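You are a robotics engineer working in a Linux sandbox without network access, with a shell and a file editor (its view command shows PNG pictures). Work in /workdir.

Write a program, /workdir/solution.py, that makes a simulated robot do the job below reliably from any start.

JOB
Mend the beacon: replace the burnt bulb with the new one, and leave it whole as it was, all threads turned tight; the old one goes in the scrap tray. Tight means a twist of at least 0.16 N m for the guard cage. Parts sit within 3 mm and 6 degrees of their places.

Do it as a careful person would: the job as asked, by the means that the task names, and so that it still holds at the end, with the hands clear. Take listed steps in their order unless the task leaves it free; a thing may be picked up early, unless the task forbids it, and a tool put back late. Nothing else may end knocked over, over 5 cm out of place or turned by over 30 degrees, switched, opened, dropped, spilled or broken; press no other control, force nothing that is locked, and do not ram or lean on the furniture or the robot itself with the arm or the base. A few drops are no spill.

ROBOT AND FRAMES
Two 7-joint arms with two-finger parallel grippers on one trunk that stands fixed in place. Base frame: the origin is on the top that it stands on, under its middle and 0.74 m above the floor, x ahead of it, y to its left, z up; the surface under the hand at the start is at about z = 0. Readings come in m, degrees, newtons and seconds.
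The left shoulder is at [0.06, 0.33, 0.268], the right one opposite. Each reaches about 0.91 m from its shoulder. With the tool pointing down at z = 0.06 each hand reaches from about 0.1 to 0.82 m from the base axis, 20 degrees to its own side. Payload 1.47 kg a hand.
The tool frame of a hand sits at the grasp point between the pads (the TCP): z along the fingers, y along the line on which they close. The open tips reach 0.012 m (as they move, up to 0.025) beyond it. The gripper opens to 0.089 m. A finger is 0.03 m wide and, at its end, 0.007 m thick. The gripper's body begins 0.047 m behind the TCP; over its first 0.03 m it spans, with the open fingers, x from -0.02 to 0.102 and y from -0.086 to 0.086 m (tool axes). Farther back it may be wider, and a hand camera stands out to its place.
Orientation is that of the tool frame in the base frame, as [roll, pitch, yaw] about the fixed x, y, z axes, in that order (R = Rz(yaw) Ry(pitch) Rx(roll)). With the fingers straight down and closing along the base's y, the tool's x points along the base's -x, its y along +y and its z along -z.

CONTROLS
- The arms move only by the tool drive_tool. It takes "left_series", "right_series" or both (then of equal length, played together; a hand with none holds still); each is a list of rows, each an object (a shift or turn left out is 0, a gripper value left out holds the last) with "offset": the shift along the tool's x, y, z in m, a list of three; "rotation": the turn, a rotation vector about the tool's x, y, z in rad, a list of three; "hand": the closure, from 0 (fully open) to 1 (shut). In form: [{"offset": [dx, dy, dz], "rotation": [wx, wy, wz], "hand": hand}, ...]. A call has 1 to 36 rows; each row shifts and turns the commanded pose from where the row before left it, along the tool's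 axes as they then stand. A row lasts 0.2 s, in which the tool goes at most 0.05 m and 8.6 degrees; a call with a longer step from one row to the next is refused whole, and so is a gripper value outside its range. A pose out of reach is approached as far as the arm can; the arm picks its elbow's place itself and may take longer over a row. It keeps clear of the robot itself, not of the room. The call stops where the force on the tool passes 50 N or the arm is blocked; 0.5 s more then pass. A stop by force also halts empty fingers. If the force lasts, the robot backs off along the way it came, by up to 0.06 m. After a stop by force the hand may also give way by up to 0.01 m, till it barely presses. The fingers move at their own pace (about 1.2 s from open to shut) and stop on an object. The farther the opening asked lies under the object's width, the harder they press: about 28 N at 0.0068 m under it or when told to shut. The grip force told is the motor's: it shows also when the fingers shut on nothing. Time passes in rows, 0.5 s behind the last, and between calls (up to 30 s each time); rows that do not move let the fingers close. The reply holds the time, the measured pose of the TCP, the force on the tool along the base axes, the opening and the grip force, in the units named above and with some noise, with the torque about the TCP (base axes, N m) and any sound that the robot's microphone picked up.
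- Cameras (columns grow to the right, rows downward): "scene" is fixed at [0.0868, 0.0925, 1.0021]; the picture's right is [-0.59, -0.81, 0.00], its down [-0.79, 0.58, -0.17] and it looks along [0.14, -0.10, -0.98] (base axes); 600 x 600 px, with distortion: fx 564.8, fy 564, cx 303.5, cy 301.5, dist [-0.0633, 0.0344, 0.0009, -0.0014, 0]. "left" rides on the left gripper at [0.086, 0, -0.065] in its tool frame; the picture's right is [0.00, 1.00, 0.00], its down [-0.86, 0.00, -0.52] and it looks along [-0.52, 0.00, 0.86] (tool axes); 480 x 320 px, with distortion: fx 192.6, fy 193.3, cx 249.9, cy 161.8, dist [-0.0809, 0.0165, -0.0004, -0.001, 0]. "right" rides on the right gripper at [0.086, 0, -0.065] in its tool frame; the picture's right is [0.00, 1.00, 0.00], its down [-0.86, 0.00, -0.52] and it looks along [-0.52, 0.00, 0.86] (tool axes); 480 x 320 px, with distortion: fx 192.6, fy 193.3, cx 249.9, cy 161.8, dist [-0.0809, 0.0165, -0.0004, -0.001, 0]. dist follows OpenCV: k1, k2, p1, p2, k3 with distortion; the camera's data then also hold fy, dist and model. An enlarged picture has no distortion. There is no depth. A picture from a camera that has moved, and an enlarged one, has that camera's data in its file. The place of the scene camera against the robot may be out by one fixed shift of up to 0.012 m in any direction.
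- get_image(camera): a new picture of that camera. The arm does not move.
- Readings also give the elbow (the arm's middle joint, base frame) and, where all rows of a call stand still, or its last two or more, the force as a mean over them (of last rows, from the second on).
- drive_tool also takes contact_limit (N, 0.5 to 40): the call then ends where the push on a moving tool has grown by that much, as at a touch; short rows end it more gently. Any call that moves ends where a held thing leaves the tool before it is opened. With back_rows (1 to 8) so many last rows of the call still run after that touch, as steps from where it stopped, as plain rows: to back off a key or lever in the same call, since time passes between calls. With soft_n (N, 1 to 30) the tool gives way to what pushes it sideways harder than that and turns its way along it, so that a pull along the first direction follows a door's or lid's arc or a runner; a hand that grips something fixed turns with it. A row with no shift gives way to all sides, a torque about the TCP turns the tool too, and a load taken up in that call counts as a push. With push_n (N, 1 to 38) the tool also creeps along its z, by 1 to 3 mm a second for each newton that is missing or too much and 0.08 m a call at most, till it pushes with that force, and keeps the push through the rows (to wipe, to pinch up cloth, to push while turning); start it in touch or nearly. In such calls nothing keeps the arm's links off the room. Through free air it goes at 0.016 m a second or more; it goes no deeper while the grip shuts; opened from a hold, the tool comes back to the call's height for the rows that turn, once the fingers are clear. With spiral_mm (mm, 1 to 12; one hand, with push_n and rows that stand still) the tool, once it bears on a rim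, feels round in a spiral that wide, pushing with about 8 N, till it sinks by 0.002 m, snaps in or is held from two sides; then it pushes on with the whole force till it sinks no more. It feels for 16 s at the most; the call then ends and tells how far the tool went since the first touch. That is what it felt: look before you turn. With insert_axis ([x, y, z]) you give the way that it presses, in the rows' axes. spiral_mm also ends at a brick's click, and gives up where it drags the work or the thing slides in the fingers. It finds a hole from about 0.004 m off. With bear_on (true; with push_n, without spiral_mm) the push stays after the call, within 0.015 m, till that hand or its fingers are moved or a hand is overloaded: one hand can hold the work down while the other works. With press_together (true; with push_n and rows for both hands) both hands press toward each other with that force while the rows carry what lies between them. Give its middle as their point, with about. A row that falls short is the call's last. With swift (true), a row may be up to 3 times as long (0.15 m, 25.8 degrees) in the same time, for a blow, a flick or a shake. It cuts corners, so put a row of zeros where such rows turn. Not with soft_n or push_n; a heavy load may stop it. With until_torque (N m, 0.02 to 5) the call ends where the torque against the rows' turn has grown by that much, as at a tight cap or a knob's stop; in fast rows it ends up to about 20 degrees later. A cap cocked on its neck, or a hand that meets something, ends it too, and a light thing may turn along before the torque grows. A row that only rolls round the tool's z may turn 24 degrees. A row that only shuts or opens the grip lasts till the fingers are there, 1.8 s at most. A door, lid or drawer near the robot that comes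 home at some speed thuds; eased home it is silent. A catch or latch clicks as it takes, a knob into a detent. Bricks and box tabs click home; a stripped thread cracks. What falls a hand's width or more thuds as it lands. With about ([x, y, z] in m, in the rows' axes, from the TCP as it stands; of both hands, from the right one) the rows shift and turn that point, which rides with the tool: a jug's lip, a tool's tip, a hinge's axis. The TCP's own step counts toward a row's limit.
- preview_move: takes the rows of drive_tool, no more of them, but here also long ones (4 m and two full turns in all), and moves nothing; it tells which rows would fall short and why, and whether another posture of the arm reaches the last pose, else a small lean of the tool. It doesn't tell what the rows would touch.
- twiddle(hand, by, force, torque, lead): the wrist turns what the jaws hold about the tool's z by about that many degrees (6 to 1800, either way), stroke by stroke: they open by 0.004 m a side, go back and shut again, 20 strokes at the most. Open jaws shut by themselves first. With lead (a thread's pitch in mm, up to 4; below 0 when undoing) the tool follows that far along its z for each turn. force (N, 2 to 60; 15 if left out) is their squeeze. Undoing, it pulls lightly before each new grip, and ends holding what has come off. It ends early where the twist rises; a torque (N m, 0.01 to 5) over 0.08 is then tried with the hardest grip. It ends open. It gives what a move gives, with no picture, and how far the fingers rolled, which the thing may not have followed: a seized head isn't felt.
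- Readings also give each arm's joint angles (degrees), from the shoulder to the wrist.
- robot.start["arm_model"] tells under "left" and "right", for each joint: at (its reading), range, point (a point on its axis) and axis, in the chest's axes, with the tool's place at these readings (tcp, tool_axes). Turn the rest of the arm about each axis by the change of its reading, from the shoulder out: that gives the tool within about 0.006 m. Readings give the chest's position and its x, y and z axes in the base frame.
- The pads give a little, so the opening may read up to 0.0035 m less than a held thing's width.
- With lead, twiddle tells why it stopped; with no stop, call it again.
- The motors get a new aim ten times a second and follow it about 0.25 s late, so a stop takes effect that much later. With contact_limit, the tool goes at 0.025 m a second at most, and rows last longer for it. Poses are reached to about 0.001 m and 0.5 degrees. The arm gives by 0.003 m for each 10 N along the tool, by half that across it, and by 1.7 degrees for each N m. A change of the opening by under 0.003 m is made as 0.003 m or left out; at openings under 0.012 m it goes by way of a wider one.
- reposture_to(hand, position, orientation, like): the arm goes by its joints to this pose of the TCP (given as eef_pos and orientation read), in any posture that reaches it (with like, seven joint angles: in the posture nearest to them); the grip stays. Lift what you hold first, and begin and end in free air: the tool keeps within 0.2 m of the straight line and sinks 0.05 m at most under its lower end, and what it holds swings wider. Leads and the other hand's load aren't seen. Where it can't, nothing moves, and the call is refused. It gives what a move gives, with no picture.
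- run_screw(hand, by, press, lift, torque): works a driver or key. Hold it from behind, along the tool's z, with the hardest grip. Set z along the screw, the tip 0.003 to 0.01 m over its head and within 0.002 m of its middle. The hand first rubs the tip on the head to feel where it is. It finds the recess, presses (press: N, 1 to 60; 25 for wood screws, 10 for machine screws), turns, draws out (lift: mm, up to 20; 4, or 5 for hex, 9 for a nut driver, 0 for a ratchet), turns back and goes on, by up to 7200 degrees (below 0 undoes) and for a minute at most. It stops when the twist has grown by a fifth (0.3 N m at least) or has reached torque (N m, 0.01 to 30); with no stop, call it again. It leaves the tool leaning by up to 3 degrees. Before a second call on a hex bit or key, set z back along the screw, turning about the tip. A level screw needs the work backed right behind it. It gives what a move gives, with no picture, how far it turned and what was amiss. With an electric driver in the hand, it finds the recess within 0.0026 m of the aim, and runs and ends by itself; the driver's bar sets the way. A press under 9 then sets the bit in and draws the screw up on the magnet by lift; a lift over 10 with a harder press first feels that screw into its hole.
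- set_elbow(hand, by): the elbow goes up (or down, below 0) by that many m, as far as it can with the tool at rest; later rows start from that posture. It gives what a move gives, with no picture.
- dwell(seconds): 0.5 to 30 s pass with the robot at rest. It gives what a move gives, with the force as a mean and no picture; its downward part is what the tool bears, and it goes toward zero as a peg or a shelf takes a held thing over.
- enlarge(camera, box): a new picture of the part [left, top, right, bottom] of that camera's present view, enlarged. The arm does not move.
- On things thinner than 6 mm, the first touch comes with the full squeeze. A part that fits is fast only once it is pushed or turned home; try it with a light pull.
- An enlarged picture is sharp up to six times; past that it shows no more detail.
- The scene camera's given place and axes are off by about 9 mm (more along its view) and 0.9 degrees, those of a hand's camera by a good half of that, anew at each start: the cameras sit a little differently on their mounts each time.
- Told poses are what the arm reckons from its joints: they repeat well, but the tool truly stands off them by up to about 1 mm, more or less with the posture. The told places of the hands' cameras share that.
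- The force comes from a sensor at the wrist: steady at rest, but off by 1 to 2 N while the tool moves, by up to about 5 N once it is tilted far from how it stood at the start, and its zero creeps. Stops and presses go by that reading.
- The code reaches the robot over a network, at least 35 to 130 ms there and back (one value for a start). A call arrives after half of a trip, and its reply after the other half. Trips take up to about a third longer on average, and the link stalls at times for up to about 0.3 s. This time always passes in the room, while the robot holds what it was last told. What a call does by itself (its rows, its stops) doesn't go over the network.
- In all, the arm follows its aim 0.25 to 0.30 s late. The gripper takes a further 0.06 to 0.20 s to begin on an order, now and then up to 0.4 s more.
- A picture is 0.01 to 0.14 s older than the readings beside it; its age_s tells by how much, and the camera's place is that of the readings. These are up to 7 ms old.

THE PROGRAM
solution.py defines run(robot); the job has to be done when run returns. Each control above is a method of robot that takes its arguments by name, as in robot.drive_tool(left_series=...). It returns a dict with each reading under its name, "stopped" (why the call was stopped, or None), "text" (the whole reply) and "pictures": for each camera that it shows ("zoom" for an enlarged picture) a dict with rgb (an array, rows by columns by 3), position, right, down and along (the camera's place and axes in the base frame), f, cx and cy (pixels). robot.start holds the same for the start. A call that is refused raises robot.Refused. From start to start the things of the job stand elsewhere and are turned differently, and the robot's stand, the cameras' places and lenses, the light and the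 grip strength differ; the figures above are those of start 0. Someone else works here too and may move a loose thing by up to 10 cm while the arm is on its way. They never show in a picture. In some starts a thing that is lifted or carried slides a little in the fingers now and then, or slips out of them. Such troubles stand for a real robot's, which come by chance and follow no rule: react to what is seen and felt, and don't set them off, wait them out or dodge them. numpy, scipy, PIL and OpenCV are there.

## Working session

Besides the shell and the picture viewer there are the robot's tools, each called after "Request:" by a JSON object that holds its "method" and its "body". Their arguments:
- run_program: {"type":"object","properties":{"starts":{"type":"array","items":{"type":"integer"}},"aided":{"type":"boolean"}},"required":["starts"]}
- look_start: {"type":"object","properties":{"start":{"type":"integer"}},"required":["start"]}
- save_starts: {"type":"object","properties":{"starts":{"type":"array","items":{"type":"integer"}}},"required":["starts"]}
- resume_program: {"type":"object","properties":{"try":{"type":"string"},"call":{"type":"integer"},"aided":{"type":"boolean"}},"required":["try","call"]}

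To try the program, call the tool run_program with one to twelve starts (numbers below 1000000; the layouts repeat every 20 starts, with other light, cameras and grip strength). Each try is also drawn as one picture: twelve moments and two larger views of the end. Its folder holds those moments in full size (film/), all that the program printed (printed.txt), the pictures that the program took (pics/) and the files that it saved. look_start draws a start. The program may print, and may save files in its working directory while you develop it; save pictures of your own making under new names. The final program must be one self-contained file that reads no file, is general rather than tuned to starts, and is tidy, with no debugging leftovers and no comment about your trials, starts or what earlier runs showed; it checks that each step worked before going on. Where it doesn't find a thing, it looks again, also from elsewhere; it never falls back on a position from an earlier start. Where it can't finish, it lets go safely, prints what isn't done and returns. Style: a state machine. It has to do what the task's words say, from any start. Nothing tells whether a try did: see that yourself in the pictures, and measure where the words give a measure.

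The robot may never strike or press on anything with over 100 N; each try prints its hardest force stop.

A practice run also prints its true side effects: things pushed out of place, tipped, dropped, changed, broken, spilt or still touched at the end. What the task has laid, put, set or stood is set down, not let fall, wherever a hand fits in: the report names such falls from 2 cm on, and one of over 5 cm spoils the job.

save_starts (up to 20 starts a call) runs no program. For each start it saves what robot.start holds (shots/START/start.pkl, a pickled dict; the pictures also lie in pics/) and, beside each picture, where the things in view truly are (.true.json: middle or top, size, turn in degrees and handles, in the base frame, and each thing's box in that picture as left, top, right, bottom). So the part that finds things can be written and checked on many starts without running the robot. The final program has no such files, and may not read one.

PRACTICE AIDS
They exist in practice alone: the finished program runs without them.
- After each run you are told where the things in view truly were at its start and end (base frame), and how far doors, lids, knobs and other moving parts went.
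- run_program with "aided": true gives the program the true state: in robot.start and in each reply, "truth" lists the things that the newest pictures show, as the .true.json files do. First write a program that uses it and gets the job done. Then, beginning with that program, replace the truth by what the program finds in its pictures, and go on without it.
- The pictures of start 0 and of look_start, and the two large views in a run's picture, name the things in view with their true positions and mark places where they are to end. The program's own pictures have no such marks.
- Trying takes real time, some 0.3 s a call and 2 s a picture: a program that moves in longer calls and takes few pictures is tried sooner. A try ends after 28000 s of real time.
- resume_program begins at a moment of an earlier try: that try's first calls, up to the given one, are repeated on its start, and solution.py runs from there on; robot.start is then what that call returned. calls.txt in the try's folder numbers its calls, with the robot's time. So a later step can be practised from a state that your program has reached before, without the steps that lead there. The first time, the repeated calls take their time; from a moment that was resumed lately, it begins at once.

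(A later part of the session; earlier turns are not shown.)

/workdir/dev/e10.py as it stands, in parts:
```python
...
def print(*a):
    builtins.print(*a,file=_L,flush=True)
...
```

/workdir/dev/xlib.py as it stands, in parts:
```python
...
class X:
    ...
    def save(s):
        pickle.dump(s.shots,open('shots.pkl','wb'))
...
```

```bash
cd /workdir && sed -n 1,420p solution.py
```

```text
"""Mends the beacon: takes it apart, swaps the bulb, and builds it up again with the cage turned tight.

Things are found by fitting models of their edges to the pictures of the hand's camera. A state machine moves one
part at a time and decides on each move from where the parts were last seen, so a part that has been shifted or has
slipped is simply found again and dealt with from where it is.
"""
import collections
import copy
import enum
import functools
import itertools

import cv2
import numpy as np
from scipy.spatial import cKDTree
from scipy.spatial.transform import Rotation

MM = 0.001
UP = np.array([0.0, 0.0, 1.0])


# ---------------------------------------------------------------- geometry

def unit(v):
    return v / np.maximum(np.linalg.norm(v, axis=-1, keepdims=True), 1e-12)


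def frame(position=(0, 0, 0), rotation=None):
    """A 4 x 4 pose."""
    pose = np.eye(4)
    pose[:3, 3] = position
    if rotation is not None:
        pose[:3, :3] = rotation
    return pose


def inverse(pose):
    return frame(-pose[:3, :3].T @ pose[:3, 3], pose[:3, :3].T)


def apply(pose, points):
    return np.asarray(points) @ pose[:3, :3].T + pose[:3, 3]


def turned(axis, degrees):
    return frame(rotation=Rotation.from_euler(axis, degrees, degrees=True).as_matrix())


def twist(x):
    """The pose for a shift x[:3] and a rotation vector x[3:]."""
    return frame(x[:3], Rotation.from_rotvec(x[3:6]).as_matrix())


def shifted(pose, shift):
    return frame(shift) @ pose


def at_height(pose, z):
    return shifted(pose, (z - pose[2, 3]) * UP)


def angle_between(a, b):
    return np.degrees(np.arccos(np.clip(unit(a) @ unit(b), -1, 1)))


def tilt(pose):
    return angle_between(pose[:3, 2], UP)


def plumb(pose):
    """The pose with its tilt taken out."""
    return frame(pose[:3, 3]) @ turned("z", bearing(pose[:3, 0]))


def bearing(v):
    return np.degrees(np.arctan2(v[1], v[0]))


def apart(a, b):
    """The distance between points as seen from above."""
    return np.linalg.norm(np.asarray(a)[..., :2] - np.asarray(b)[..., :2], axis=-1)


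def wrap(angle, period=360):
    return (angle + period / 2) % period - period / 2


def grid(*ranges):
    return np.array(list(itertools.product(*ranges)), float)


def span(half, step):
    return np.arange(-round(half / step), round(half / step) + 1) * step


def between(low, high, step):
    return np.linspace(low, high, int(np.ceil(abs(high - low) / step)) + 1)


def circle(radius, z, step):
    a = between(0, 2 * np.pi, step / max(radius, step))[:-1]
    return np.c_[radius * np.cos(a), radius * np.sin(a), np.full(len(a), z)]


# ---------------------------------------------------------------- shapes

class Shape:
    """What shows of a thing and what room it takes, given in mm in its own frame."""

    def __init__(self, spacing):
        self.spacing = spacing
        self.creases, self.walls, self.wires = np.zeros((0, 6)), np.zeros((0, 6)), np.zeros((0, 7))
        self.patches, self.cloud = np.zeros((0, 3)), np.zeros((0, 3))
        self.caps, self.solids, self.sheets = [], [], []

    def _samples(self, corners):
        corners, samples = np.array(corners, float), []
        for a, b in zip(corners, corners[1:]):
            n = max(1, round(np.linalg.norm(b - a) / self.spacing))
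            samples += [np.r_[(a + (b - a) * (k + 0.5) / n) * MM, unit(b - a)] for k in range(n)]
        return np.array(samples)

    def path(self, corners):
        self.creases = np.vstack([self.creases, self._samples(corners)])

    def ring(self, radius, z, centre=(0, 0), sides=None):
        """A level circle, or a polygon with a side across x and this radius to its corners."""
        sides = sides or max(16, round(2 * np.pi * radius / self.spacing))
        angles = (np.arange(sides + 1) + 0.5) * 2 * np.pi / sides
        self.path([(centre[0] + radius * np.cos(a), centre[1] + radius * np.sin(a), z) for a in angles])

    def rectangle(self, x, y, z):
        self.path([(x, y, z), (-x, y, z), (-x, -y, z), (x, -y, z), (x, y, z)])

    def wire(self, corners, radius):
        samples = self._samples(corners)
        self.wires = np.vstack([self.wires, np.c_[samples, np.full(len(samples), radius * MM)]])

    def wall(self, radius, low, high):
        """A cylinder whose outline shows."""
        self.walls = np.vstack([self.walls, self._samples([(radius, 0, low), (radius, 0, high)])])

    def cap(self, radius, low, high):
        """The upper half of a spheroid whose outline shows."""
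        self.caps.append((np.array([radius, radius, high - low]) * MM, low * MM * UP))

    def solid(self, profile, bore=-1.0):
        """A turned body, as (radius, z) upward, which hides what is behind it."""
        self.solids.append((np.array(profile, float) * MM, bore * MM))

    def sheet(self, corner, along, up):
        """A flat rectangle, which hides what is behind it."""
        self.sheets.append(np.array([corner, along, up]) * MM)

    def paint(self, *points):
        """Points that show the thing's colour."""
        self.patches = np.vstack([self.patches, np.vstack(points) * MM])

    def fill(self, *points):
        """Points on the bounds of the room that the thing takes."""
        self.cloud = np.vstack([self.cloud, np.vstack(points) * MM])

    def envelope(self, profile):
        for (r0, z0), (r1, z1) in zip(profile, profile[1:]):
            for s in between(0, 1, 3 / np.hypot(r1 - r0, z1 - z0)):
                self.fill(circle(r0 + s * (r1 - r0), z0 + s * (z1 - z0), 3))

    def slab(self, x, y, z):
        self.fill(grid(between(-x, x, 2.5), between(-y, y, 2.5), [z]))

    def hides(self, points, eye, depth=0.1):
        """Which of the points the solids and sheets hide from the eye."""
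        hidden, sight = np.zeros(len(points), bool), eye - points
        for corner, *sides in self.sheets:
            normal = np.cross(*sides)
            cut = ((corner - points) @ normal / (sight @ normal))[:, None]
            spot = (points + cut * sight - corner) @ np.linalg.pinv(sides)
            hidden |= (np.abs(np.c_[cut, spot] - 0.5) < 0.495).all(axis=1)
        if self.solids:
            steps = np.r_[1 * MM, 2 * MM, np.arange(3 * MM, depth, 3 * MM)]
            rays = points[:, None] + steps[:, None] * unit(sight)[:, None]
            radius, z = np.hypot(rays[..., 0], rays[..., 1]), rays[..., 2]
            for profile, bore in self.solids:
                outer = np.interp(z, profile[:, 1], profile[:, 0], left=0, right=0)
                hidden |= ((radius < outer - 0.3 * MM) & (radius > bore + 0.3 * MM)).any(axis=1)
        return hidden

    def edges(self, eye):
        """Points and directions of the edges and outlines, as they stand to the eye."""
        found = [self.creases]
        across = unit(np.cross(self.wires[:, 3:6], eye - self.wires[:, :3])) * self.wires[:, 6:]
        walls = self.walls[self.walls[:, 0] < np.hypot(*eye[:2])]
        for side in (-1, 1):
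            found.append(np.c_[self.wires[:, :3] + side * across, self.wires[:, 3:6]])
            a = np.arctan2(eye[1], eye[0]) + side * np.arccos(walls[:, 0] / np.hypot(*eye[:2]))
            found.append(np.c_[walls[:, 0] * np.cos(a), walls[:, 0] * np.sin(a), walls[:, 2:]])
        for radii, centre in self.caps:
            toward = (eye - centre) / radii
            share = min(1 / (toward @ toward), 0.9)
            u = unit(np.cross(toward, UP + 1e-6))
            v, a = np.cross(unit(toward), u), np.radians(np.arange(0, 360, 4))[:, None]
            rim = share * toward + np.sqrt(1 - share) * (np.cos(a) * u + np.sin(a) * v)
            found.append(np.c_[centre + rim * radii, unit((np.cos(a) * v - np.sin(a) * u) * radii)][rim[:, 2] > 0])
        return np.hsplit(np.vstack(found), 2)


def beacon_shape():
    shape = Shape(3.0)
    shape.rectangle(94.8, 65, 5.5)
    for side in (-1, 1):
        shape.ring(8, 9, (side * 82, 52))
        shape.ring(8, 9, (side * 82, -52))
        shape.path([(side * x, y, 15) for x, y in ((54, -13.6), (73.8, -13.6), (73.8, 13.6), (54, 13.6))])
        shape.ring(6.1, 21.7, (side * 62, 0), sides=6)
        shape.fill(circle(7, 13, 3) + (side * 82, 52, 0), circle(7, 13, 3) + (side * 82, -52, 0))
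    shape.ring(29, 69.5)
    shape.ring(26, 69.5)
    shape.solid([(54, 0), (54, 38), (49, 48), (43, 57.5)])
    shape.solid([(29, 57), (29, 69.2)], bore=26)
    shape.paint(circle(48, 51, 12))
    shape.slab(95, 65, 6)
    shape.slab(74, 14, 22)
    shape.slab(14, 72, 40)
    shape.envelope([(56, 0), (55, 40), (43, 58), (29, 58), (29, 70), (0, 70)])
    return shape


def cage_shape():
    shape = Shape(2.0)
    for radius, z in ((34, 0), (34, 15.3), (29.3, 0), (29.3, 15.3), (16.3, 77), (14.8, 96)):
        shape.ring(radius, z)
    shape.wall(34, 0, 15.3)
    shape.wall(16.3, 77, 94)
    for angle in range(0, 360, 60):
        shape.wire(apply(turned("z", angle), [(31.7, 0, 17), (31.7, 0, 62), (25.9, 0, 74), (17, 0, 77.4)]), 1.6)
    shape.solid([(34, 0.3), (34, 15)], bore=29.3)
    shape.solid([(16.3, 77.3), (16.3, 94), (14.8, 95.7)])
    shape.paint(circle(16.5, 85, 6), circle(9, 96, 6))
    shape.envelope([(34, 0), (34, 62), (27, 76), (16, 80), (16, 96), (0, 96)])
    return shape


def dome_shape():
    shape = Shape(2.0)
    shape.ring(25.3, 0)
    shape.ring(23.2, 0)
    shape.wall(25.8, 0, 57)
    shape.cap(25.1, 58, 75.3)
    shape.solid([(25.2, 0.1), (25.2, 55), (23, 62), (17.5, 68), (9, 72)])
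    shape.paint(circle(25.4, 25, 12), circle(25.4, 45, 12), circle(18, 69, 12))
    shape.envelope([(26, 0), (26, 60), (18, 70), (0, 74)])
    return shape


def collar_shape():
    shape = Shape(2.0)
    for radius, z in ((20.5, 0.4), (14.4, 0), (19.7, 26), (13.4, 26)):
        shape.ring(radius, z)
    shape.wall(20.4, 1, 25)
    shape.solid([(20.2, 0.6), (20.2, 25.4)], bore=13.6)
    shape.paint(circle(17, 0, 8), circle(20.5, 16, 8), circle(17, 26, 8))
    shape.envelope([(20.5, 0), (20.5, 26), (0, 26)])
    return shape


def bulb_shape():
    shape = Shape(1.5)
    for radius, z in ((17.4, 0.2), (18.4, 4.8), (4.9, 58.6)):
        shape.ring(radius, z)
    shape.ring(12.7, 14.4, sides=6)
    shape.ring(12.5, 57.3, sides=6)
    for angle in range(0, 360, 60):
        shape.path(apply(turned("z", angle + 30), [(12.5, 0, 14.4), (12.5, 0, 56)]))
        for z in (21.7, 31.7, 41.7, 51.7):
            chip = [(11.3, 3.1 * a, z + 3.3 * b) for a, b in ((-1, -1), (1, -1), (1, 1), (-1, 1), (-1, -1))]
            shape.path(apply(turned("z", angle), chip))
    shape.solid([(17.2, 0.5), (18.3, 4.5)])
    shape.solid([(11, 3), (11, 57.3)])
    shape.paint(circle(11.6, 27, 5), circle(11.6, 37, 5), circle(11.6, 47, 5), circle(8, 58, 8))
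    shape.envelope([(19, 0), (19, 5), (12.5, 5), (12.5, 58), (0, 58)])
    return shape


def tray_shape():
    shape = Shape(4.0)
    shape.rectangle(74.5, 59.5, 29)
    shape.paint(grid([-50, -25, 0, 25, 50], [-35, 0, 35], [4]))
    shape.slab(72, 57, 4)
    for side in (-1, 1):
        shape.fill(grid([side * 72, side * 75], between(-60, 60, 2.5), [30]),
                   grid(between(-75, 75, 2.5), [side * 57, side * 60], [30]))
    return shape


def leaflet_shape():
    """An easel that faces its own -y."""
    shape = Shape(8.0)
    foot, head = np.array([0, -94, 1]), np.array([0, 53, 265])
    width = np.array([211, 0, 0])
    shape.path([head - width, foot - width, foot + width, head + width])
    shape.sheet(foot - width, 2 * width, head - foot)
    shape.paint([foot + a * width + b * (head - foot) for a, b in grid(span(0.9, 0.15), [0.08, 0.3, 0.5])])
    shape.fill([foot + a * width + b * (head - foot) for a, b in grid(span(1, 0.0125), between(0, 1, 0.02))])
    shape.fill(grid(between(-210, 210, 2.5), between(53, 97, 2.5), [265]))
    return shape


# ---------------------------------------------------------------- vision

PLAIN, SURE, LIKELY = 0.63, 0.5, 0.3                    # likenesses: beyond doubt, good enough, worth a closer look
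BARELY = SURE + 0.01                                    # the most that is granted to what cannot be seen from near
COARSE = np.array([5, 4, 3, 2, 1.5, 1, 1, 0.7]) * MM    # how far edges are looked for, round by round of a fit
FINE = np.array([2, 1.5, 1, 1, 0.7, 0.6]) * MM
HELD = 0.01                                             # the spread of what a fit may not change

COLOURS = {                                             # red, green and blue are shares of the table's grey
    "orange": lambda r, g, b: (r - b > 0.45 * r) & (g - b > 0.2 * r),
    "red": lambda r, g, b: (r - g > 0.3 * r + 0.05) & (g - b < 0.2 * r),
    "blue": lambda r, g, b: b - r > 0.35 * b + 0.03,
    "light": lambda r, g, b: (r > 1.1) & (g > 0.95) & (r > 0.9 * b),
    "paper": lambda r, g, b: (r > 1.3) & (g > 1.2) & (b > 1.05),
    "dark": lambda r, g, b: (g < 0.72) & (b < 0.65) & (r - g < 0.5),
    "steel": lambda r, g, b: (r < 1.15 * b) & (r > 0.55 * b) & (g > 0.3),
}


def finger_reach(opening):
    """How far the tips stand beyond the TCP; their links swing as they close."""
    return np.sqrt(0.055 ** 2 - (opening / 2 - 0.009) ** 2) - 0.030


def finger_boxes(opening):
    """Corners (low, high) of boxes round the fingers and the palm, in the tool frame."""
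    half, tip = opening / 2, finger_reach(opening)
    boxes = [((-0.025, -0.086, -0.08), (0.022, 0.086, -0.046))]
    for depth, outer, top, bottom in ((0.0155, half + 0.008, tip - 0.012, tip),
                                      (0.016, half + 0.017, tip - 0.036, tip - 0.012),
                                      (0.02, half + 0.03, tip - 0.05, tip - 0.036),
                                      (0.02, half + 0.045, -0.046, tip - 0.05)):
        boxes.append(((-depth, half, top), (depth, outer, bottom)))
        boxes.append(((-depth, -outer, top), (depth, -half, bottom)))
    return np.array(boxes)


def camera_pose(picture):
    return frame(picture["position"], np.column_stack([picture[axis] for axis in ("right", "down", "along")]))


class View:
    """An undistorted picture from a hand's camera; mount is the correction to that camera's told place."""

    def __init__(self, picture, mount, tool, opening, grey=None):
        self.told, self.mount, self.tool = camera_pose(picture), mount, tool
        self.focal, self.centre = float(picture["f"]), np.array([picture["cx"], picture["cy"]])
        self.size, self.slack = np.array(picture["rgb"].shape[1::-1]), 1.0     # an edge is true to `slack` pixels
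        self.hand_depth = self._hand_depth(opening)
        self.rgb = cv2.GaussianBlur(picture["rgb"].astype(np.float32), (0, 0), 0.9)
        self._find_edges(self.rgb, 180 / (cv2.GaussianBlur(self.rgb, (0, 0), 10) + 50))
        self.grey = np.median(self.rgb[np.isinf(self.hand_depth)], axis=0) if grey is None else grey
        self.colours = {name: test(*np.moveaxis(self.rgb / self.grey, 2, 0)) for name, test in COLOURS.items()}

    @property
    def pose(self):
        return self.told @ self.mount

    def _rays(self, pixels):
        return np.concatenate([(pixels - self.centre) / self.focal, np.ones_like(pixels[..., :1])], -1)

    def _hand_depth(self, opening):
        """For each pixel, the depth at which the hand blocks the view."""
        camera = inverse(self.tool) @ self.pose
        pixels = np.dstack(np.meshgrid(*(np.arange(0.5, n, 2) for n in self.size)))
        rays = self._rays(pixels) @ camera[:3, :3].T
        depth = np.full(rays.shape[:2], np.inf, np.float32)
        for box in finger_boxes(opening):
            cuts = (box - camera[:3, 3])[:, None, None] / np.where(rays == 0, 1e-9, rays)
            enter, leave = cuts.min(axis=0).max(axis=-1), cuts.max(axis=0).min(axis=-1)
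            depth = np.where((0 < enter) & (enter < leave), np.minimum(depth, enter), depth)
        return cv2.erode(cv2.resize(depth, tuple(self.size.tolist()), interpolation=cv2.INTER_NEAREST), np.ones((3, 3)))

    def _find_edges(self, image, gain=1):
        """Keeps the gradients and, for each of eight directions, the distance to the nearest edge with that normal."""
        self.gradients = [gain * cv2.Sobel(image, cv2.CV_32F, *order, scale=1 / 8) for order in ((1, 0), (0, 1))]
        self.faintest = max(2.0, 3.2 * np.percentile(np.linalg.norm(np.dstack(self.gradients), axis=2), 25))
        channel = np.hypot(*self.gradients).argmax(axis=2)[..., None]
        dx, dy = (np.take_along_axis(g, channel, 2)[..., 0] for g in self.gradients)
        edges = cv2.Canny((dx * 32).astype(np.int16), (dy * 32).astype(np.int16),
                          24 * self.faintest, 40 * self.faintest, L2gradient=True) > 0
        normal = np.degrees(np.arctan2(dy, dx))
        self.edge_distances = np.array([
            cv2.distanceTransform((~edges | (np.abs(wrap(normal - 22.5 * k, 180)) > 22)).astype(np.uint8),
                                  cv2.DIST_L2, 3) for k in range(8)])

    def silhouettes(self, colour):
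        """This view reduced to the filled outlines of what has the colour."""
        mask = cv2.morphologyEx(self.colours[colour].astype(np.uint8), cv2.MORPH_CLOSE, np.ones((5, 5)))
        contours = cv2.findContours(mask, cv2.RETR_EXTERNAL, cv2.CHAIN_APPROX_SIMPLE)[0]
        view = copy.copy(self)
        view.hand_depth = cv2.erode(self.hand_depth, np.ones((25, 25)))
        filled = cv2.drawContours(np.zeros_like(self.rgb), contours, -1, (100, 100, 100), cv2.FILLED)
        view._find_edges(cv2.GaussianBlur(cv2.drawContours(filled, contours, -1, (25, 25, 25)), (0, 0), 0.9))
        view.slack = 2.0
        return view

    def pixels(self, points):
        """Pixels of points given in the camera's frame."""
        return self.centre + self.focal * points[..., :2] / np.maximum(points[..., 2:], 1e-3)

    def project(self, points):
        return self.pixels(apply(inverse(self.pose), points))

    def pixel_size(self, point):
        return np.linalg.norm(point - self.pose[:3, 3]) / self.focal

    def locate(self, points, shifts=np.zeros(3)):
        """Rows and columns of the points after each shift, and which are in the picture and not behind the hand."""
        camera = inverse(self.pose)
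        x, y, depth = map(np.add.outer, np.float32(shifts @ camera[:3, :3].T).T, np.float32(apply(camera, points)).T)
        scale, (width, height) = self.focal / np.maximum(depth, 1e-3), self.size.tolist()
        u = np.clip(x * scale + float(self.centre[0] + 0.5), 0, width - 1).astype(int)
```

Request:
{"method": "run_program", "body": {"starts": [500,501,502,503,504,505,506,507,508,509,510,511], "aided": false}}

```text
start 500: the program ran to its end; ended at 578 s after 306 calls; force stops 0; side effects: none; picture: runs/060_start500/film.png
truly, at the start (base frame, m): bulb middle [0.176, 0.198, 0.029], turned 89.0 degrees; beacon dome middle [0.29, 0.05, 0.095], turned -90.0 degrees; guard cage middle [0.29, 0.05, 0.106], turned -90.0 degrees; scrap tray top [0.3, -0.18, 0.004], turned -90.0 degrees; leaflet middle [0.611, 0.071, 0.133], turned -78.0 degrees; scrap tray middle [0.3, -0.18, 0.015], turned -90.0 degrees
truly, at the end (base frame, m): bulb middle [0.29, 0.05, 0.087], turned 91.0 degrees; beacon dome middle [0.29, 0.05, 0.095], turned -90.0 degrees; guard cage middle [0.29, 0.05, 0.106], turned -29.0 degrees; burnt bulb middle [0.298, -0.181, 0.033], turned -90.0 degrees; scrap tray top [0.3, -0.18, 0.004], turned -90.0 degrees; box of beacon domes middle [0.68, 0.65, 0.05], turned -87.0 degrees; box of spare seals middle [0.695, -0.585, 0.03], turned -86.0 degrees
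The beacon is mended; the cage was turned to 0.29 N m.

start 501: the program ran to its end; ended at 592 s after 300 calls; force stops 0; side effects: none; picture: runs/060_start501/film.png
truly, at the start (base frame, m): bulb middle [0.281, 0.296, 0.029], turned -77.0 degrees; beacon dome middle [0.29, 0.05, 0.095], turned -90.0 degrees; guard cage middle [0.29, 0.05, 0.106], turned -90.0 degrees; scrap tray top [0.3, -0.18, 0.004], turned -90.0 degrees; leaflet middle [0.56, -0.029, 0.133], turned -79.0 degrees; scrap tray middle [0.3, -0.18, 0.015], turned -90.0 degrees
truly, at the end (base frame, m): bulb middle [0.29, 0.05, 0.087], turned -89.0 degrees; beacon dome middle [0.291, 0.049, 0.095], turned -85.0 degrees; guard cage middle [0.29, 0.05, 0.106], turned -30.0 degrees; burnt bulb middle [0.3, -0.181, 0.033], turned -90.0 degrees; scrap tray top [0.3, -0.18, 0.004], turned -90.0 degrees; box of beacon domes middle [0.68, 0.65, 0.05], turned -87.0 degrees; box of spare seals middle [0.695, -0.585, 0.03], turned -86.0 degrees
The beacon is mended; the cage was turned to 0.30 N m.

start 502: the program ran to its end; ended at 544 s after 281 calls; force stops 0; side effects: none; picture: runs/060_start502/film.png
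truly, at the start (base frame, m): bulb middle [0.175, 0.163, 0.029], turned 152.0 degrees; beacon dome middle [0.29, 0.1, 0.095], turned -90.0 degrees; guard cage middle [0.29, 0.1, 0.106], turned -90.0 degrees; scrap tray top [0.3, -0.13, 0.004], turned -90.0 degrees; leaflet middle [0.521, 0.143, 0.133], turned -100.0 degrees; scrap tray middle [0.3, -0.13, 0.015], turned -90.0 degrees
truly, at the end (base frame, m): bulb middle [0.29, 0.1, 0.087], turned 150.0 degrees; beacon dome middle [0.291, 0.1, 0.095], turned -90.0 degrees; guard cage middle [0.29, 0.1, 0.106], turned -30.0 degrees; burnt bulb middle [0.301, -0.131, 0.033], turned -90.0 degrees; scrap tray top [0.3, -0.13, 0.004], turned -90.0 degrees; box of beacon domes middle [0.68, 0.7, 0.05], turned -87.0 degrees; box of spare seals middle [0.695, -0.535, 0.03], turned -86.0 degrees
The beacon is mended; the cage was turned to 0.30 N m.

start 503: the program ran to its end; ended at 555 s after 299 calls; force stops 0; side effects: none; picture: runs/060_start503/film.png
truly, at the start (base frame, m): bulb middle [0.405, -0.032, 0.029], turned 116.0 degrees; beacon dome middle [0.29, -0.05, 0.095], turned -90.0 degrees; guard cage middle [0.29, -0.05, 0.106], turned -90.0 degrees; scrap tray top [0.3, -0.28, 0.004], turned -90.0 degrees; leaflet middle [0.623, -0.122, 0.133], turned -85.0 degrees; scrap tray middle [0.3, -0.28, 0.015], turned -90.0 degrees
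truly, at the end (base frame, m): bulb middle [0.29, -0.05, 0.087], turned 90.0 degrees; beacon dome middle [0.291, -0.05, 0.095], turned -90.0 degrees; guard cage middle [0.29, -0.05, 0.106], turned -31.0 degrees; burnt bulb middle [0.298, -0.281, 0.033], turned -90.0 degrees; scrap tray top [0.3, -0.28, 0.004], turned -90.0 degrees; box of beacon domes middle [0.68, 0.55, 0.05], turned -87.0 degrees; box of spare seals middle [0.695, -0.685, 0.03], turned -86.0 degrees
The beacon is mended; the cage was turned to 0.29 N m.

start 504: the program ran to its end; ended at 525 s after 280 calls; force stops 0; side effects: none; picture: runs/060_start504/film.png
truly, at the start (base frame, m): bulb middle [0.241, 0.221, 0.029], turned -78.0 degrees; beacon dome middle [0.34, 0.15, 0.095], turned -90.0 degrees; guard cage middle [0.34, 0.15, 0.106], turned -90.0 degrees; scrap tray top [0.35, -0.08, 0.004], turned -90.0 degrees; scrap tray middle [0.35, -0.08, 0.015], turned -90.0 degrees; leaflet middle [0.599, 0.176, 0.133], turned -77.0 degrees
truly, at the end (base frame, m): bulb middle [0.34, 0.149, 0.087], turned -90.0 degrees; beacon dome middle [0.34, 0.149, 0.095], turned -90.0 degrees; guard cage middle [0.34, 0.15, 0.106], turned -33.0 degrees; burnt bulb middle [0.35, -0.081, 0.033], turned -90.0 degrees; scrap tray top [0.35, -0.08, 0.004], turned -90.0 degrees
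The beacon is mended; the cage was turned to 0.29 N m.

start 505: the program ran to its end; ended at 540 s after 269 calls; force stops 0; side effects: none; picture: runs/060_start505/film.png
truly, at the start (base frame, m): bulb middle [0.46, 0.185, 0.029], turned -139.0 degrees; beacon dome middle [0.34, 0.15, 0.095], turned -90.0 degrees; guard cage middle [0.34, 0.15, 0.106], turned -90.0 degrees; scrap tray top [0.35, -0.08, 0.004], turned -90.0 degrees; scrap tray middle [0.35, -0.08, 0.015], turned -90.0 degrees; leaflet middle [0.633, 0.18, 0.133], turned -94.0 degrees
truly, at the end (base frame, m): bulb middle [0.34, 0.15, 0.087], turned -149.0 degrees; beacon dome middle [0.34, 0.15, 0.095], turned -90.0 degrees; guard cage middle [0.34, 0.15, 0.106], turned -47.0 degrees; burnt bulb middle [0.35, -0.081, 0.033], turned -90.0 degrees; scrap tray top [0.35, -0.08, 0.004], turned -90.0 degrees
The beacon is mended; the cage was turned to 0.29 N m.

start 506: the program ran to its end; ended at 527 s after 271 calls; force stops 0; side effects: none; picture: runs/060_start506/film.png
truly, at the start (base frame, m): bulb middle [0.258, 0.187, 0.029], turned 70.0 degrees; beacon dome middle [0.29, 0.0, 0.095], turned -90.0 degrees; guard cage middle [0.29, 0.0, 0.106], turned -90.0 degrees; scrap tray top [0.3, -0.23, 0.004], turned -90.0 degrees; leaflet middle [0.588, -0.1, 0.133], turned -75.0 degrees; scrap tray middle [0.3, -0.23, 0.015], turned -90.0 degrees
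truly, at the end (base frame, m): bulb middle [0.29, 0.0, 0.087], turned 91.0 degrees; beacon dome middle [0.29, 0.0, 0.095], turned -90.0 degrees; guard cage middle [0.29, 0.0, 0.106], turned -28.0 degrees; burnt bulb middle [0.3, -0.231, 0.033], turned -90.0 degrees; scrap tray top [0.3, -0.23, 0.004], turned -90.0 degrees; box of beacon domes middle [0.68, 0.6, 0.05], turned -87.0 degrees; box of spare seals middle [0.695, -0.635, 0.03], turned -86.0 degrees
The beacon is mended; the cage was turned to 0.30 N m.

start 507: the program ran to its end; ended at 556 s after 293 calls; force stops 0; side effects: none; picture: runs/060_start507/film.png
truly, at the start (base frame, m): bulb middle [0.18, 0.124, 0.029], turned -97.0 degrees; beacon dome middle [0.29, 0.0, 0.095], turned -90.0 degrees; guard cage middle [0.29, 0.0, 0.106], turned -90.0 degrees; scrap tray top [0.3, -0.23, 0.004], turned -90.0 degrees; scrap tray middle [0.3, -0.23, 0.015], turned -90.0 degrees; leaflet middle [0.581, 0.05, 0.133], turned -102.0 degrees
truly, at the end (base frame, m): bulb middle [0.29, 0.0, 0.087], turned -90.0 degrees; beacon dome middle [0.29, 0.0, 0.095], turned -106.0 degrees; guard cage middle [0.29, 0.0, 0.106], turned -89.0 degrees; burnt bulb middle [0.301, -0.231, 0.033], turned -90.0 degrees; scrap tray top [0.3, -0.23, 0.004], turned -90.0 degrees; box of beacon domes middle [0.68, 0.6, 0.05], turned -87.0 degrees; box of spare seals middle [0.695, -0.635, 0.03], turned -86.0 degrees
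The beacon is mended; the cage was turned to 0.29 N m.

start 508: the program ran to its end; ended at 552 s after 273 calls; force stops 0; side effects: none; picture: runs/060_start508/film.png
truly, at the start (base frame, m): bulb middle [0.292, 0.124, 0.029], turned -24.0 degrees; beacon dome middle [0.29, -0.05, 0.095], turned -90.0 degrees; guard cage middle [0.29, -0.05, 0.106], turned -90.0 degrees; scrap tray top [0.3, -0.28, 0.004], turned -90.0 degrees; leaflet middle [0.551, -0.103, 0.133], turned -78.0 degrees; scrap tray middle [0.3, -0.28, 0.015], turned -90.0 degrees
truly, at the end (base frame, m): bulb middle [0.29, -0.05, 0.087], turned -31.0 degrees; beacon dome middle [0.291, -0.05, 0.095], turned -89.0 degrees; guard cage middle [0.29, -0.05, 0.106], turned -30.0 degrees; burnt bulb middle [0.3, -0.28, 0.033], turned -90.0 degrees; scrap tray top [0.3, -0.28, 0.004], turned -90.0 degrees; box of beacon domes middle [0.68, 0.55, 0.05], turned -87.0 degrees; box of spare seals middle [0.695, -0.685, 0.03], turned -86.0 degrees
The beacon is mended; the cage was turned to 0.29 N m.

start 509: the program ran to its end; ended at 541 s after 277 calls; force stops 0; side effects: none; picture: runs/060_start509/film.png
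truly, at the start (base frame, m): bulb middle [0.134, 0.002, 0.029], turned 58.0 degrees; beacon dome middle [0.29, -0.05, 0.095], turned -90.0 degrees; guard cage middle [0.29, -0.05, 0.106], turned -90.0 degrees; scrap tray top [0.3, -0.28, 0.004], turned -90.0 degrees; leaflet middle [0.539, -0.031, 0.133], turned -94.0 degrees; scrap tray middle [0.3, -0.28, 0.015], turned -90.0 degrees
truly, at the end (base frame, m): beacon dome middle [0.29, -0.05, 0.095], turned -90.0 degrees; guard cage middle [0.29, -0.05, 0.106], turned -30.0 degrees; burnt bulb middle [0.3, -0.281, 0.033], turned -120.0 degrees; scrap tray top [0.3, -0.28, 0.004], turned -90.0 degrees; box of beacon domes middle [0.68, 0.55, 0.05], turned -87.0 degrees; box of spare seals middle [0.695, -0.685, 0.03], turned -86.0 degrees
The beacon is mended; the cage was turned to 0.30 N m.

start 510: the program ran to its end; ended at 566 s after 283 calls; force stops 0; side effects: none; picture: runs/060_start510/film.png
truly, at the start (base frame, m): bulb middle [0.188, 0.041, 0.029], turned 149.0 degrees; beacon dome middle [0.34, 0.05, 0.095], turned -90.0 degrees; guard cage middle [0.34, 0.05, 0.106], turned -90.0 degrees; scrap tray top [0.35, -0.18, 0.004], turned -90.0 degrees; leaflet middle [0.606, 0.032, 0.133], turned -108.0 degrees; scrap tray middle [0.35, -0.18, 0.015], turned -90.0 degrees
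truly, at the end (base frame, m): bulb middle [0.34, 0.05, 0.087], turned 149.0 degrees; beacon dome middle [0.341, 0.05, 0.095], turned -90.0 degrees; guard cage middle [0.34, 0.05, 0.106], turned -92.0 degrees; burnt bulb middle [0.35, -0.18, 0.033], turned -90.0 degrees; scrap tray top [0.35, -0.18, 0.004], turned -90.0 degrees; box of beacon domes middle [0.73, 0.65, 0.05], turned -87.0 degrees
The beacon is mended; the cage was turned to 0.29 N m.

start 511: the program ran to its end; ended at 552 s after 289 calls; force stops 0; side effects: none; picture: runs/060_start511/film.png
truly, at the start (base frame, m): bulb middle [0.223, 0.144, 0.029], turned 124.0 degrees; beacon dome middle [0.34, 0.05, 0.095], turned -90.0 degrees; guard cage middle [0.34, 0.05, 0.106], turned -90.0 degrees; scrap tray top [0.35, -0.18, 0.004], turned -90.0 degrees; scrap tray middle [0.35, -0.18, 0.015], turned -90.0 degrees; leaflet middle [0.613, -0.042, 0.133], turned -106.0 degrees
truly, at the end (base frame, m): bulb middle [0.34, 0.05, 0.087], turned 152.0 degrees; beacon dome middle [0.341, 0.05, 0.095], turned -89.0 degrees; guard cage middle [0.34, 0.05, 0.106], turned -86.0 degrees; burnt bulb middle [0.351, -0.181, 0.033], turned -90.0 degrees; scrap tray top [0.35, -0.18, 0.004], turned -90.0 degrees; box of beacon domes middle [0.73, 0.65, 0.05], turned -87.0 degrees
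The beacon is mended; the cage was turned to 0.29 N m.
```

```bash
cd /workdir && python - <<'E'
from PIL import Image
import numpy as np
ims=[np.array(Image.open(f'runs/060_start{s}/film.png').convert('RGB'))[600:,120:520] for s in range(500,512)]
print(ims[0].shape)
rows=[np.hstack(ims[i:i+4]) for i in (0,4,8)]
Image.fromarray(np.vstack(rows)).save('my/end060.png')
E
sed -n '/^# -.* job/,$p' solution.py
```

```text
(400, 400, 3)
# ---------------------------------------------------------------- the job

TIGHT, TIGHTEN_TO = 0.2, 0.28       # N m: the least twist that is accepted for the cage, and that aimed at
STROKE, MAX_STROKES = 112, 9        # the wrist turns this far to either side
MAX_MOVES, MAX_UPSETS, MAX_HANDOVERS = 45, 12, 10
LOOKOUTS = np.array([(0.3, 0.08, 0), (0.42, 0.3, 0), (0.3, -0.15, 0), (0.45, 0.05, 0), (0.3, 0.5, 0), (0.3, -0.4, 0)])


class Goal(enum.Enum):
    TABLE, TRAY, SOCKET, TIGHTEN = range(4)


class Job:
    """The state machine: each state is a method that returns the next state, or None at the end."""

    def __init__(self, robot):
        self.bench = Bench()
        self.pilot, self.idle = (Pilot(Arm(robot, side), self.bench) for side in ("left", "right"))
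        self.part, self.goal = None, None       # the move in hand
        self.hold, self.place = None, None      # the part's pose in the fingers, and where it is to be set down
        self.doubted = {}                       # parts that have to be looked for, with the poses to try first
        self.twist = None                       # reached on the cage since it was last set on its thread
        self.retakes = 0                        # tries left to set down a burnt bulb that has fallen into the tray
        self.moves = self.upsets = self.handovers = self.balks = 0
        self.reviewed, self.trouble = False, None

    @property
    def arm(self):
        return self.pilot.arm

    def run(self):
        state = self.survey
        while state:
            try:
                state = state()
            except (Interrupted, self.arm.robot.Refused) as reason:
                state = self.upset(reason)

    # ---- getting to know the bench

    def survey(self):
        """Finds the beacon and measures the camera's place by it."""
        bench = self.bench
        self.idle.park()
        for _ in range(3):
            if self.locate_flat(bench.beacon, range(-180, 0, 6)):
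                for part in (bench.burnt, bench.collar, bench.dome, bench.cage):
                    part.pose = bench.socket(part.seat)
                if self.calibrate():
                    return self.take_stock
        return self.give_up("the beacon was not found")

    def calibrate(self):
        """Measures the camera's mount and the beacon's pose from four sides; gives whether the views agree."""
        arm, centre, views = self.arm, self.bench.socket(0.04)[:3, 3], []
        for k, wrist in enumerate(np.copysign(1, arm.wrist) * np.array([135, 45, -45, -135])):
            pose = hand_pose(centre + (0.16, 0.21)[k % 2] * UP, 0)
            pose = pose @ turned("z", arm.turn_to(pose)[1] - wrist) @ frame((0, (0.03, -0.03)[k // 2], 0))
            if self.pilot.go(stops([(0, pose)])):
                views.append(arm.look(centre, 0.11))
        likeness, mount, pose = self.bench.calibrate(views) if len(views) > 2 else (0, None, None)
        if likeness > SURE:
            arm.mount, arm.beacon = mount, pose
            self.bench.place_beacon(pose)
        return likeness > SURE

    def take_stock(self):
        """Finds the tray, the new bulb and the leaflet before anything is taken apart."""
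        bench = self.bench
        self.locate_flat(bench.leaflet, range(-135, -44, 4), (0, -0.12, 0))
        if not self.locate_flat(bench.tray, range(0, 180, 6)):
            return self.give_up("the scrap tray was not found")
        self.doubted[bench.bulb] = None
        return self.decide

    def locate_flat(self, thing, yaws, side=(0, 0, 0)):
        """Looks for a thing until two views agree, the later from above the point `side` of its frame."""
        lookouts, pose = list(LOOKOUTS), thing.pose
        for _ in range(len(lookouts) + 3):
            if pose is None and not lookouts:
                break
            if self.pilot.stand_over(lookouts.pop(0) if pose is None else apply(pose, side)):
                likeness, found = self.bench.find_flat(self.arm.look(), thing, yaws)
                agreed = likeness > SURE and pose is not None and apart(found[:3, 3], pose[:3, 3]) < 0.015
                pose = found if likeness > LIKELY else None
                if agreed:
                    thing.pose = pose
                    return True
        return False

    def tray_stayed(self):
        """Looks whether the tray below the hand is where it was; if not, it is found again."""
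        tray = self.bench.tray
        likeness, pose = self.bench.find_flat(self.arm.look(), tray, range(0, 180, 6))
        stayed = likeness > LIKELY and apart(pose[:3, 3], tray.pose[:3, 3]) < 0.015
        if not stayed:
            self.locate_flat(tray, range(0, 180, 6))
        return stayed

    def search(self):
        """Looks for the part where it is expected, then round there, then all over the bench."""
        bench, part = self.bench, self.part
        expected, part.pose = self.doubted[part], None
        centre = bench.socket()[:3, 3] if expected is None else part.middle(expected)
        spots = [(centre, 0.15)] * (expected is not None)
        spots += [(spot, None) for spot in sorted(LOOKOUTS, key=lambda spot: apart(spot, centre))]
        for spot, half in spots:
            likeness, pose = 0, None
            for guess in self.guesses(spot, half, expected) if self.pilot.stand_over(spot) else []:
                if likeness < SURE or (likeness < PLAIN and apart(part.middle(pose), part.middle(guess[1])) > 0.03):
                    likeness, pose = best([(likeness, pose), self.verify(*guess)])[0]
            if likeness > SURE:
                bench.note(part, pose)
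                del self.doubted[part]
                if part is bench.burnt:
                    self.locate_flat(bench.tray, range(0, 180, 6))
                return self.decide
        return self.give_up(f"the {part.name} was not found")

    def guesses(self, spot, half, expected):
        """The likeness and pose of the things near the spot that may be the part, the likeliest first."""
        def glance(pose):
            part.pose = pose
            guess, part.pose = bench.confirm(self.arm.look(part.middle(), 0.07), part), None
            return guess

        bench, part = self.bench, self.part
        view = self.arm.look(spot, half) if half else self.arm.look()
        found = [glance(expected)] if half and part.points(expected)[:, 2].min() < 0.02 else []
        for tilts in ([0], [part.lying, 180]):
            if not any(likeness > SURE for likeness, _ in found):
                found += [glance(pose) for _, pose in bench.candidates(view, part, spot, half or 0.3, tilts)]
        return [guess for guess in best(found, 4) if guess[0] > LIKELY]

    def verify(self, likeness, pose):
        """Looks at what may be the part from two sides, unless it is not round and plainly stands on the table."""
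        if not (self.part.sides and likeness > PLAIN and tilt(pose) < 5 and pose[2, 3] < 0.006):
            views = self.pilot.two_views(self.part.middle(pose))
            likeness, pose = self.bench.pinpoint(views, self.part, pose) if views else (min(likeness, BARELY), pose)
        return likeness * (self.part.points(pose)[:, 2].min() > -0.007), pose

    # ---- choosing the next move

    def decide(self):
        if self.trouble:
            return self.retire
        if self.doubted:
            self.part = next(iter(self.doubted))
            return self.search
        move = self.next_move()
        if move is None:
            return self.retire if self.reviewed else self.review
        self.moves += 1
        self.part, self.goal = move
        self.retakes -= self.goal is Goal.TRAY
        return self.approach if self.moves <= MAX_MOVES else self.give_up(f"the {self.part.name} could not be placed")

    def next_move(self):
        """The part to take next and its goal, or None when the job is done."""
        bench = self.bench
        wanted, stack = [bench.bulb, bench.collar, bench.dome, bench.cage], bench.stack()
        for part in wanted:
            if bench.at_tray(part):
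                return part, Goal.TABLE
        if stack != wanted[:len(stack)]:
            return stack[-1], Goal.TRAY if stack[-1] is bench.burnt else Goal.TABLE
        if stack == wanted and bench.on_thread() and (self.twist is None or bench.seated(bench.cage)):
            if self.twist is None or self.twist < TIGHT:
                return bench.cage, Goal.TIGHTEN
        elif stack and not bench.seated(stack[-1]):
            return stack[-1], Goal.SOCKET
        if self.retakes > 0 or not bench.in_tray(bench.burnt):
            return bench.burnt, Goal.TRAY
        return None if stack == wanted else (wanted[len(stack)], Goal.SOCKET)

    def doubt(self, part, pose=None):
        """Has the part looked for before the next move."""
        self.doubted[part] = part.pose if pose is None else pose
        return self.decide

    def change_arm(self):
        """Hands the work to the other arm."""
        self.handovers += 1
        if self.handovers > MAX_HANDOVERS or not self.pilot.stand_down():
            return self.give_up(f"neither hand can reach the {self.part.name}")
        self.pilot, self.idle = self.idle, self.pilot
        if self.arm.beacon is not None:
            self.bench.place_beacon(self.arm.beacon)
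        elif not (self.pilot.stand_over(self.bench.socket()[:3, 3]) and self.arm.look() and self.calibrate()):
            return self.change_arm
        return self.decide

    # ---- taking a part

    def approach(self):
        """Goes over the part and looks, until the hand stands right for where the part now is."""
        arm, bench, part = self.arm, self.bench, self.part
        arm.set_opening(part.width + GAP)
        if self.goal is Goal.TRAY and not self.pilot.choose(closeups(bench.tray.pose[:3, 3] + 0.05 * UP)):
            return self.change_arm
        to_stand = self.goal is not Goal.TRAY
        for _ in range(5):
            if not self.pilot.go(grasps(part, part.pose, to_stand), part):
                return self.make_room
            likeness, pose = bench.confirm(arm.look(part.middle(), 0.065), part)
            if likeness < SURE:
                break
            bench.note(part, pose)
            below = [grasp for grasp in grasps(part, part.pose, to_stand) if within(arm.aim, grasp.hover, 0.008, 12)]
            grasp = self.pilot.choose(below, part)
            if grasp:
                arm.move(grasp.hover)
                self.place = grasp.pose
                return self.descend
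        return self.doubt(part)

    def make_room(self):
        """The part cannot be taken: the other arm tries, or the parts near it are moved away, or it is pushed clear."""
        bench, part, pilot = self.bench, self.part, self.pilot
        self.balks += 1
        if self.balks % 2 and np.isfinite(list(map(pilot.appraiser(part), grasps(part, part.pose, True)))).any():
            return self.change_arm
        if part is bench.burnt and bench.in_tray(part):
            return self.decide
        for other in bench.neighbours(part):
            if pilot.choose(grasps(other, other.pose, True), other):
                bench.cramped.append(part.middle())
                self.part, self.goal = other, Goal.TABLE
                return self.approach
        return self.shove

    def shove(self):
        """Pushes the part along the table with the shut fingers; one that stands on its head is thereby laid over."""
        arm, part = self.arm, self.part
        arm.set_opening(0.0)
        start = None if self.bench.seated(part) else self.pilot.go(self.pilot.shoves(part))
        if start is None:
            self.doubt(part)
            return self.change_arm
        push = (part.middle() - apply(start.pose, (0, 0, finger_reach(0)))) * (1, 1, 0)
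        push += SHOVE * unit(push)
        if arm.feel(start.pose, 4, 0.005):
            self.pilot.blocked.append(start.pose)
        else:
            arm.feel(shifted(start.pose, push), 6, 0.003)
        arm.back_off(STANDOFF)
        return self.doubt(part, shifted(part.pose, 0.7 * push))

    def descend(self):
        """Brings the open jaws round the part, and shuts them if it is still there."""
        arm, bench, part = self.arm, self.bench, self.part
        if arm.feel(self.place, 5, 0.005):
            self.pilot.blocked.append(self.place)
            return self.withdraw
        if self.goal is Goal.TIGHTEN:
            return self.tighten
        if not bench.on_beacon(part):
            likeness, pose = bench.between_jaws(arm.look(part.middle(), 0.06), part)
            if likeness < LIKELY + 0.1 or apart(part.middle(pose), part.middle()) > 0.004:
                return self.withdraw
        self.hold = inverse(arm.pose) @ part.pose
        self.hold[1, 3] -= part.middle(self.hold)[1]
        if part is bench.cage and bench.on_thread():
            return self.unscrew
        return self.lift if arm.squeeze(part.width) else self.withdraw

    def withdraw(self):
        """Leaves the part where it is, to look for it anew."""
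        self.arm.set_opening(self.part.width + GAP)
        self.arm.back_off(STANDOFF)
        return self.doubt(self.part)

    def regrip(self, wrist):
        """Takes a new grip on the cage, at the same height, with the wrist at this angle; gives whether it holds."""
        arm, height = self.arm, self.arm.pose[2, 3]
        arm.set_opening(self.part.width + GAP)
        arm.roll(wrist - arm.wrist, height - arm.pose[2, 3])
        arm.tare()
        return arm.squeeze(self.part.width)

    def unscrew(self):
        """Undoes the cage stroke by stroke until a light pull finds it free."""
        arm, rise = self.arm, self.part.pose[2, 3] - self.part.seat
        for _ in range(MAX_STROKES):
            if not self.regrip(-STROKE):
                break
            lead = np.clip(THREAD + 0.5 * MM - rise, 0, PITCH * STROKE / 180)
            arm.roll(2 * STROKE, lead, 12)
            rise += lead
            if rise > THREAD:
                start = arm.aim
                if not arm.feel(shifted(start, 0.006 * UP), 8, 0.001):
                    return self.lift
                arm.move(start)
        return self.withdraw

    def lift(self):
        """Draws the part out and up, and looks how it sits in the fingers."""
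        arm, bench, part = self.arm, self.bench, self.part
        was, inside, start = part.pose, bench.on_beacon(part), arm.aim
        part.pose = None
        rise = bench.top() + 0.015 - part.points(arm.pose @ self.hold)[:, 2].min() if inside else 0
        if arm.feel(shifted(start, max(rise, 0.03) * UP), 12, 0.005):
            arm.feel(start, 15)
            part.pose = was
            return self.withdraw
        self.balks = 0
        if part is bench.cage:
            self.twist = None
        elif part is bench.burnt:
            self.retakes = 3
        self.see_hold()
        return self.carry

    def see_hold(self, half=0.06):
        """Measures the part's pose in the fingers; gives the view if the part was made out in it."""
        view = self.arm.look(self.part.middle(self.arm.pose @ self.hold) - 0.01 * UP, half)
        likeness, hold = self.bench.in_hand(view, self.part, self.hold)
        self.hold = hold if likeness > LIKELY else self.hold
        self.pilot.load = self.part.points(self.hold)
        return view if likeness > LIKELY else None

    # ---- setting it down

    def carry(self):
        """Carries the part over its goal. One that sits askew in the fingers is first stood on the table."""
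        arm, bench, part = self.arm, self.bench, self.part
        if self.goal is Goal.SOCKET and tilt(self.hold) < 174:
            self.goal = Goal.TABLE
        hover, home_yaw = LOWEST_FLIGHT, None
        if self.goal is Goal.SOCKET:
            spots = [(0, bench.socket(part.seat)[:3, 3])]
            hover = max(bench.top() + 0.03, hover)
            home_yaw = bearing(bench.beacon.pose[:3, 0]) - SHORT_TURN * (part is bench.cage)
        elif self.goal is Goal.TRAY:
            spots = [(0, apply(bench.tray.pose, 0.004 * UP))]
        else:
            spots = parking_spots(arm, bench, (arm.aim[:3, 3] + bench.socket()[:3, 3]) / 2, self.pilot.blocked)
        option = self.pilot.go(self.pilot.placings(part, self.hold, spots, hover, home_yaw), part)
        if option:
            self.place = option.pose @ self.hold
            return self.aim_off
        if self.goal is Goal.TABLE:
            return self.give_up(f"there is no place to set the {part.name} down")
        self.goal = Goal.TABLE
        return self.carry

    def aim_off(self):
        """Looks at the held part and at its goal once more, as either may have moved on the way."""
        arm, bench, part = self.arm, self.bench, self.part
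        view = self.see_hold(0.075)
        if angle_between((arm.aim @ self.hold)[:3, 2], self.place[:3, 2]) > 4:
            return self.retry_carry
        if self.goal is Goal.SOCKET and view:
            bench.sight_beacon(view, (part.shape, arm.pose @ self.hold))
            self.place[:3, 3] = bench.socket(part.seat + THREAD * (part is bench.cage))[:3, 3]
        elif self.goal is Goal.SOCKET:
            self.goal = Goal.TABLE
            return self.carry
        elif self.goal is Goal.TRAY and tilt(arm.aim) > 160 and not self.tray_stayed():
            return self.retry_carry
        return self.lower

    def retry_carry(self):
        self.moves += 1
        return self.carry if self.moves <= MAX_MOVES else self.give_up(f"the {self.part.name} could not be placed")

    def lower(self):
        """Lowers the part until it is felt to rest at its place; on the socket's rim it feels round for the way in."""
        arm, part, socket = self.arm, self.part, self.goal is Goal.SOCKET
        slack = 0.003 if socket and part is self.bench.cage else 0.006

        def lacking():
            return (arm.pose @ self.hold - self.place)[2, 3]

        for _ in range(3):
            target = shifted(arm.aim, (self.place - arm.aim @ self.hold)[:3, 3])
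            arm.move(at_height(target, arm.aim[2, 3]))
            touched = lacking() > 0.02 and arm.feel(shifted(target, 0.016 * UP), 3)
            touched = touched or arm.feel(shifted(target, -0.008 * UP), 3, 0.001)
            if touched and lacking() > slack:
                arm.feel_round() if socket else self.see_hold()
            if touched and lacking() < slack:
                return self.release
            arm.move(shifted(arm.aim, 0.004 * UP))
        return self.back_out

    def back_out(self):
        """The part does not go down: it is taken elsewhere, and what is in its way is looked at."""
        bench, arm = self.bench, self.arm
        self.pilot.blocked.append(self.place @ inverse(self.hold))
        arm.feel(shifted(arm.aim, max(0.03, bench.top() + 0.015 - (arm.pose @ self.hold)[2, 3]) * UP), 12, 0.005)
        if self.goal is Goal.SOCKET and bench.stack():
            self.doubt(bench.stack()[-1])
        self.goal = Goal.TABLE
        return self.retry_carry

    def release(self):
        """Lets go, backs off, and looks whether the part stayed where it was set."""
        arm, bench, part = self.arm, self.bench, self.part
        bench.note(part, arm.pose @ self.hold)
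        if self.goal is Goal.TRAY:
            self.retakes = 0
        self.pilot.load = np.zeros((0, 3))
        arm.set_opening(part.width + GAP)
        arm.back_off(STANDOFF)
        return self.check

    def check(self):
        likeness, pose = self.bench.confirm(self.arm.look(self.part.middle(), 0.065), self.part)
        if likeness < SURE:
            return self.doubt(self.part)
        self.bench.note(self.part, pose)
        return self.decide

    def tighten(self):
        """Runs the cage down stroke by stroke, then turns it on in small steps until the twist is enough."""
        arm, self.twist = self.arm, 0.0
        for _ in range(MAX_STROKES):
            if self.twist > TIGHT or not self.regrip(STROKE):
                break
            if arm.roll(-2 * STROKE, step=12, push_n=4, until_torque=0.12):
                for _ in range(20):
                    arm.roll(-4 if self.twist < TIGHT else -2)
                    self.twist = arm.twist
                    if self.twist > TIGHTEN_TO:
                        break
        self.part.pose = shifted(self.part.pose, (arm.pose - self.place)[2, 3] * UP)
        arm.set_opening(self.part.width + GAP)
        arm.back_off(STANDOFF)
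        return self.check

    def review(self):
        """Looks once more whether the burnt bulb is in the tray."""
        self.part, self.reviewed = self.bench.burnt, True
        if self.pilot.go(closeups(self.part.middle())) and self.tray_stayed():
            return self.check
        return self.doubt(self.part)

    # ---- when things go wrong, and the end

    def upset(self, reason):
        """Gives the state that follows an interrupted move."""
        self.upsets += 1
        if self.upsets > MAX_UPSETS + 3:
            return self.report
        return self.recover if self.upsets != MAX_UPSETS else self.give_up(str(reason))

    def recover(self):
        """Gets the hand up and free; a part that is no longer held has to be found again."""
        arm, part = self.arm, self.part
        if arm.holds() and part.pose is None:
            arm.move(shifted(arm.aim, 0.03 * UP), 0.01)
            self.goal = Goal.TABLE
            self.see_hold()
            return self.carry
        if part is not None and part not in self.doubted:
            self.doubt(part, arm.pose @ self.hold if part.pose is None else None)
            self.pilot.load = np.zeros((0, 3))
            arm.set_opening(part.width + GAP)
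        clear = shifted(arm.aim, 0.05 * UP)
        arm.move(clear, 0.01)
        if not within(arm.pose, clear, 0.01, 5):
            self.pilot.stand_down()
        return self.decide if self.bench.tray.pose is not None else self.survey

    def give_up(self, reason):
        """Gives the state that leads to a safe stop: a held part is first carried to the table, if that can be."""
        first, self.trouble, self.goal = not self.trouble, self.trouble or reason, Goal.TABLE
        if not self.arm.holds():
            return self.retire
        return self.carry if first else self.set_down_here

    def set_down_here(self):
        self.arm.feel(at_height(self.arm.aim, 0.02), 3)
        return self.release

    def retire(self):
        self.pilot.park()
        return self.report

    def report(self):
        bench = self.bench
        if not self.trouble:
            print(f"The beacon is mended; the cage was turned to {self.twist:.2f} N m.")
            return None
        known = bench.beacon.pose is not None
        left = [] if known and bench.tray.pose is not None and bench.in_tray(bench.burnt) else ["scrap the burnt bulb"]
        swapped = bench.seated(bench.bulb)
        left += [f"fit the {part.name}" for part in bench.parts[1:] if not (swapped and bench.seated(part))]
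        left += ["tighten the cage"] * ((self.twist or 0) < TIGHT)
        print(f"Stopped, as {self.trouble}. Not done: {', '.join(left) or 'the last check'}.")
        return None


def run(robot):
    Job(robot).run()
```

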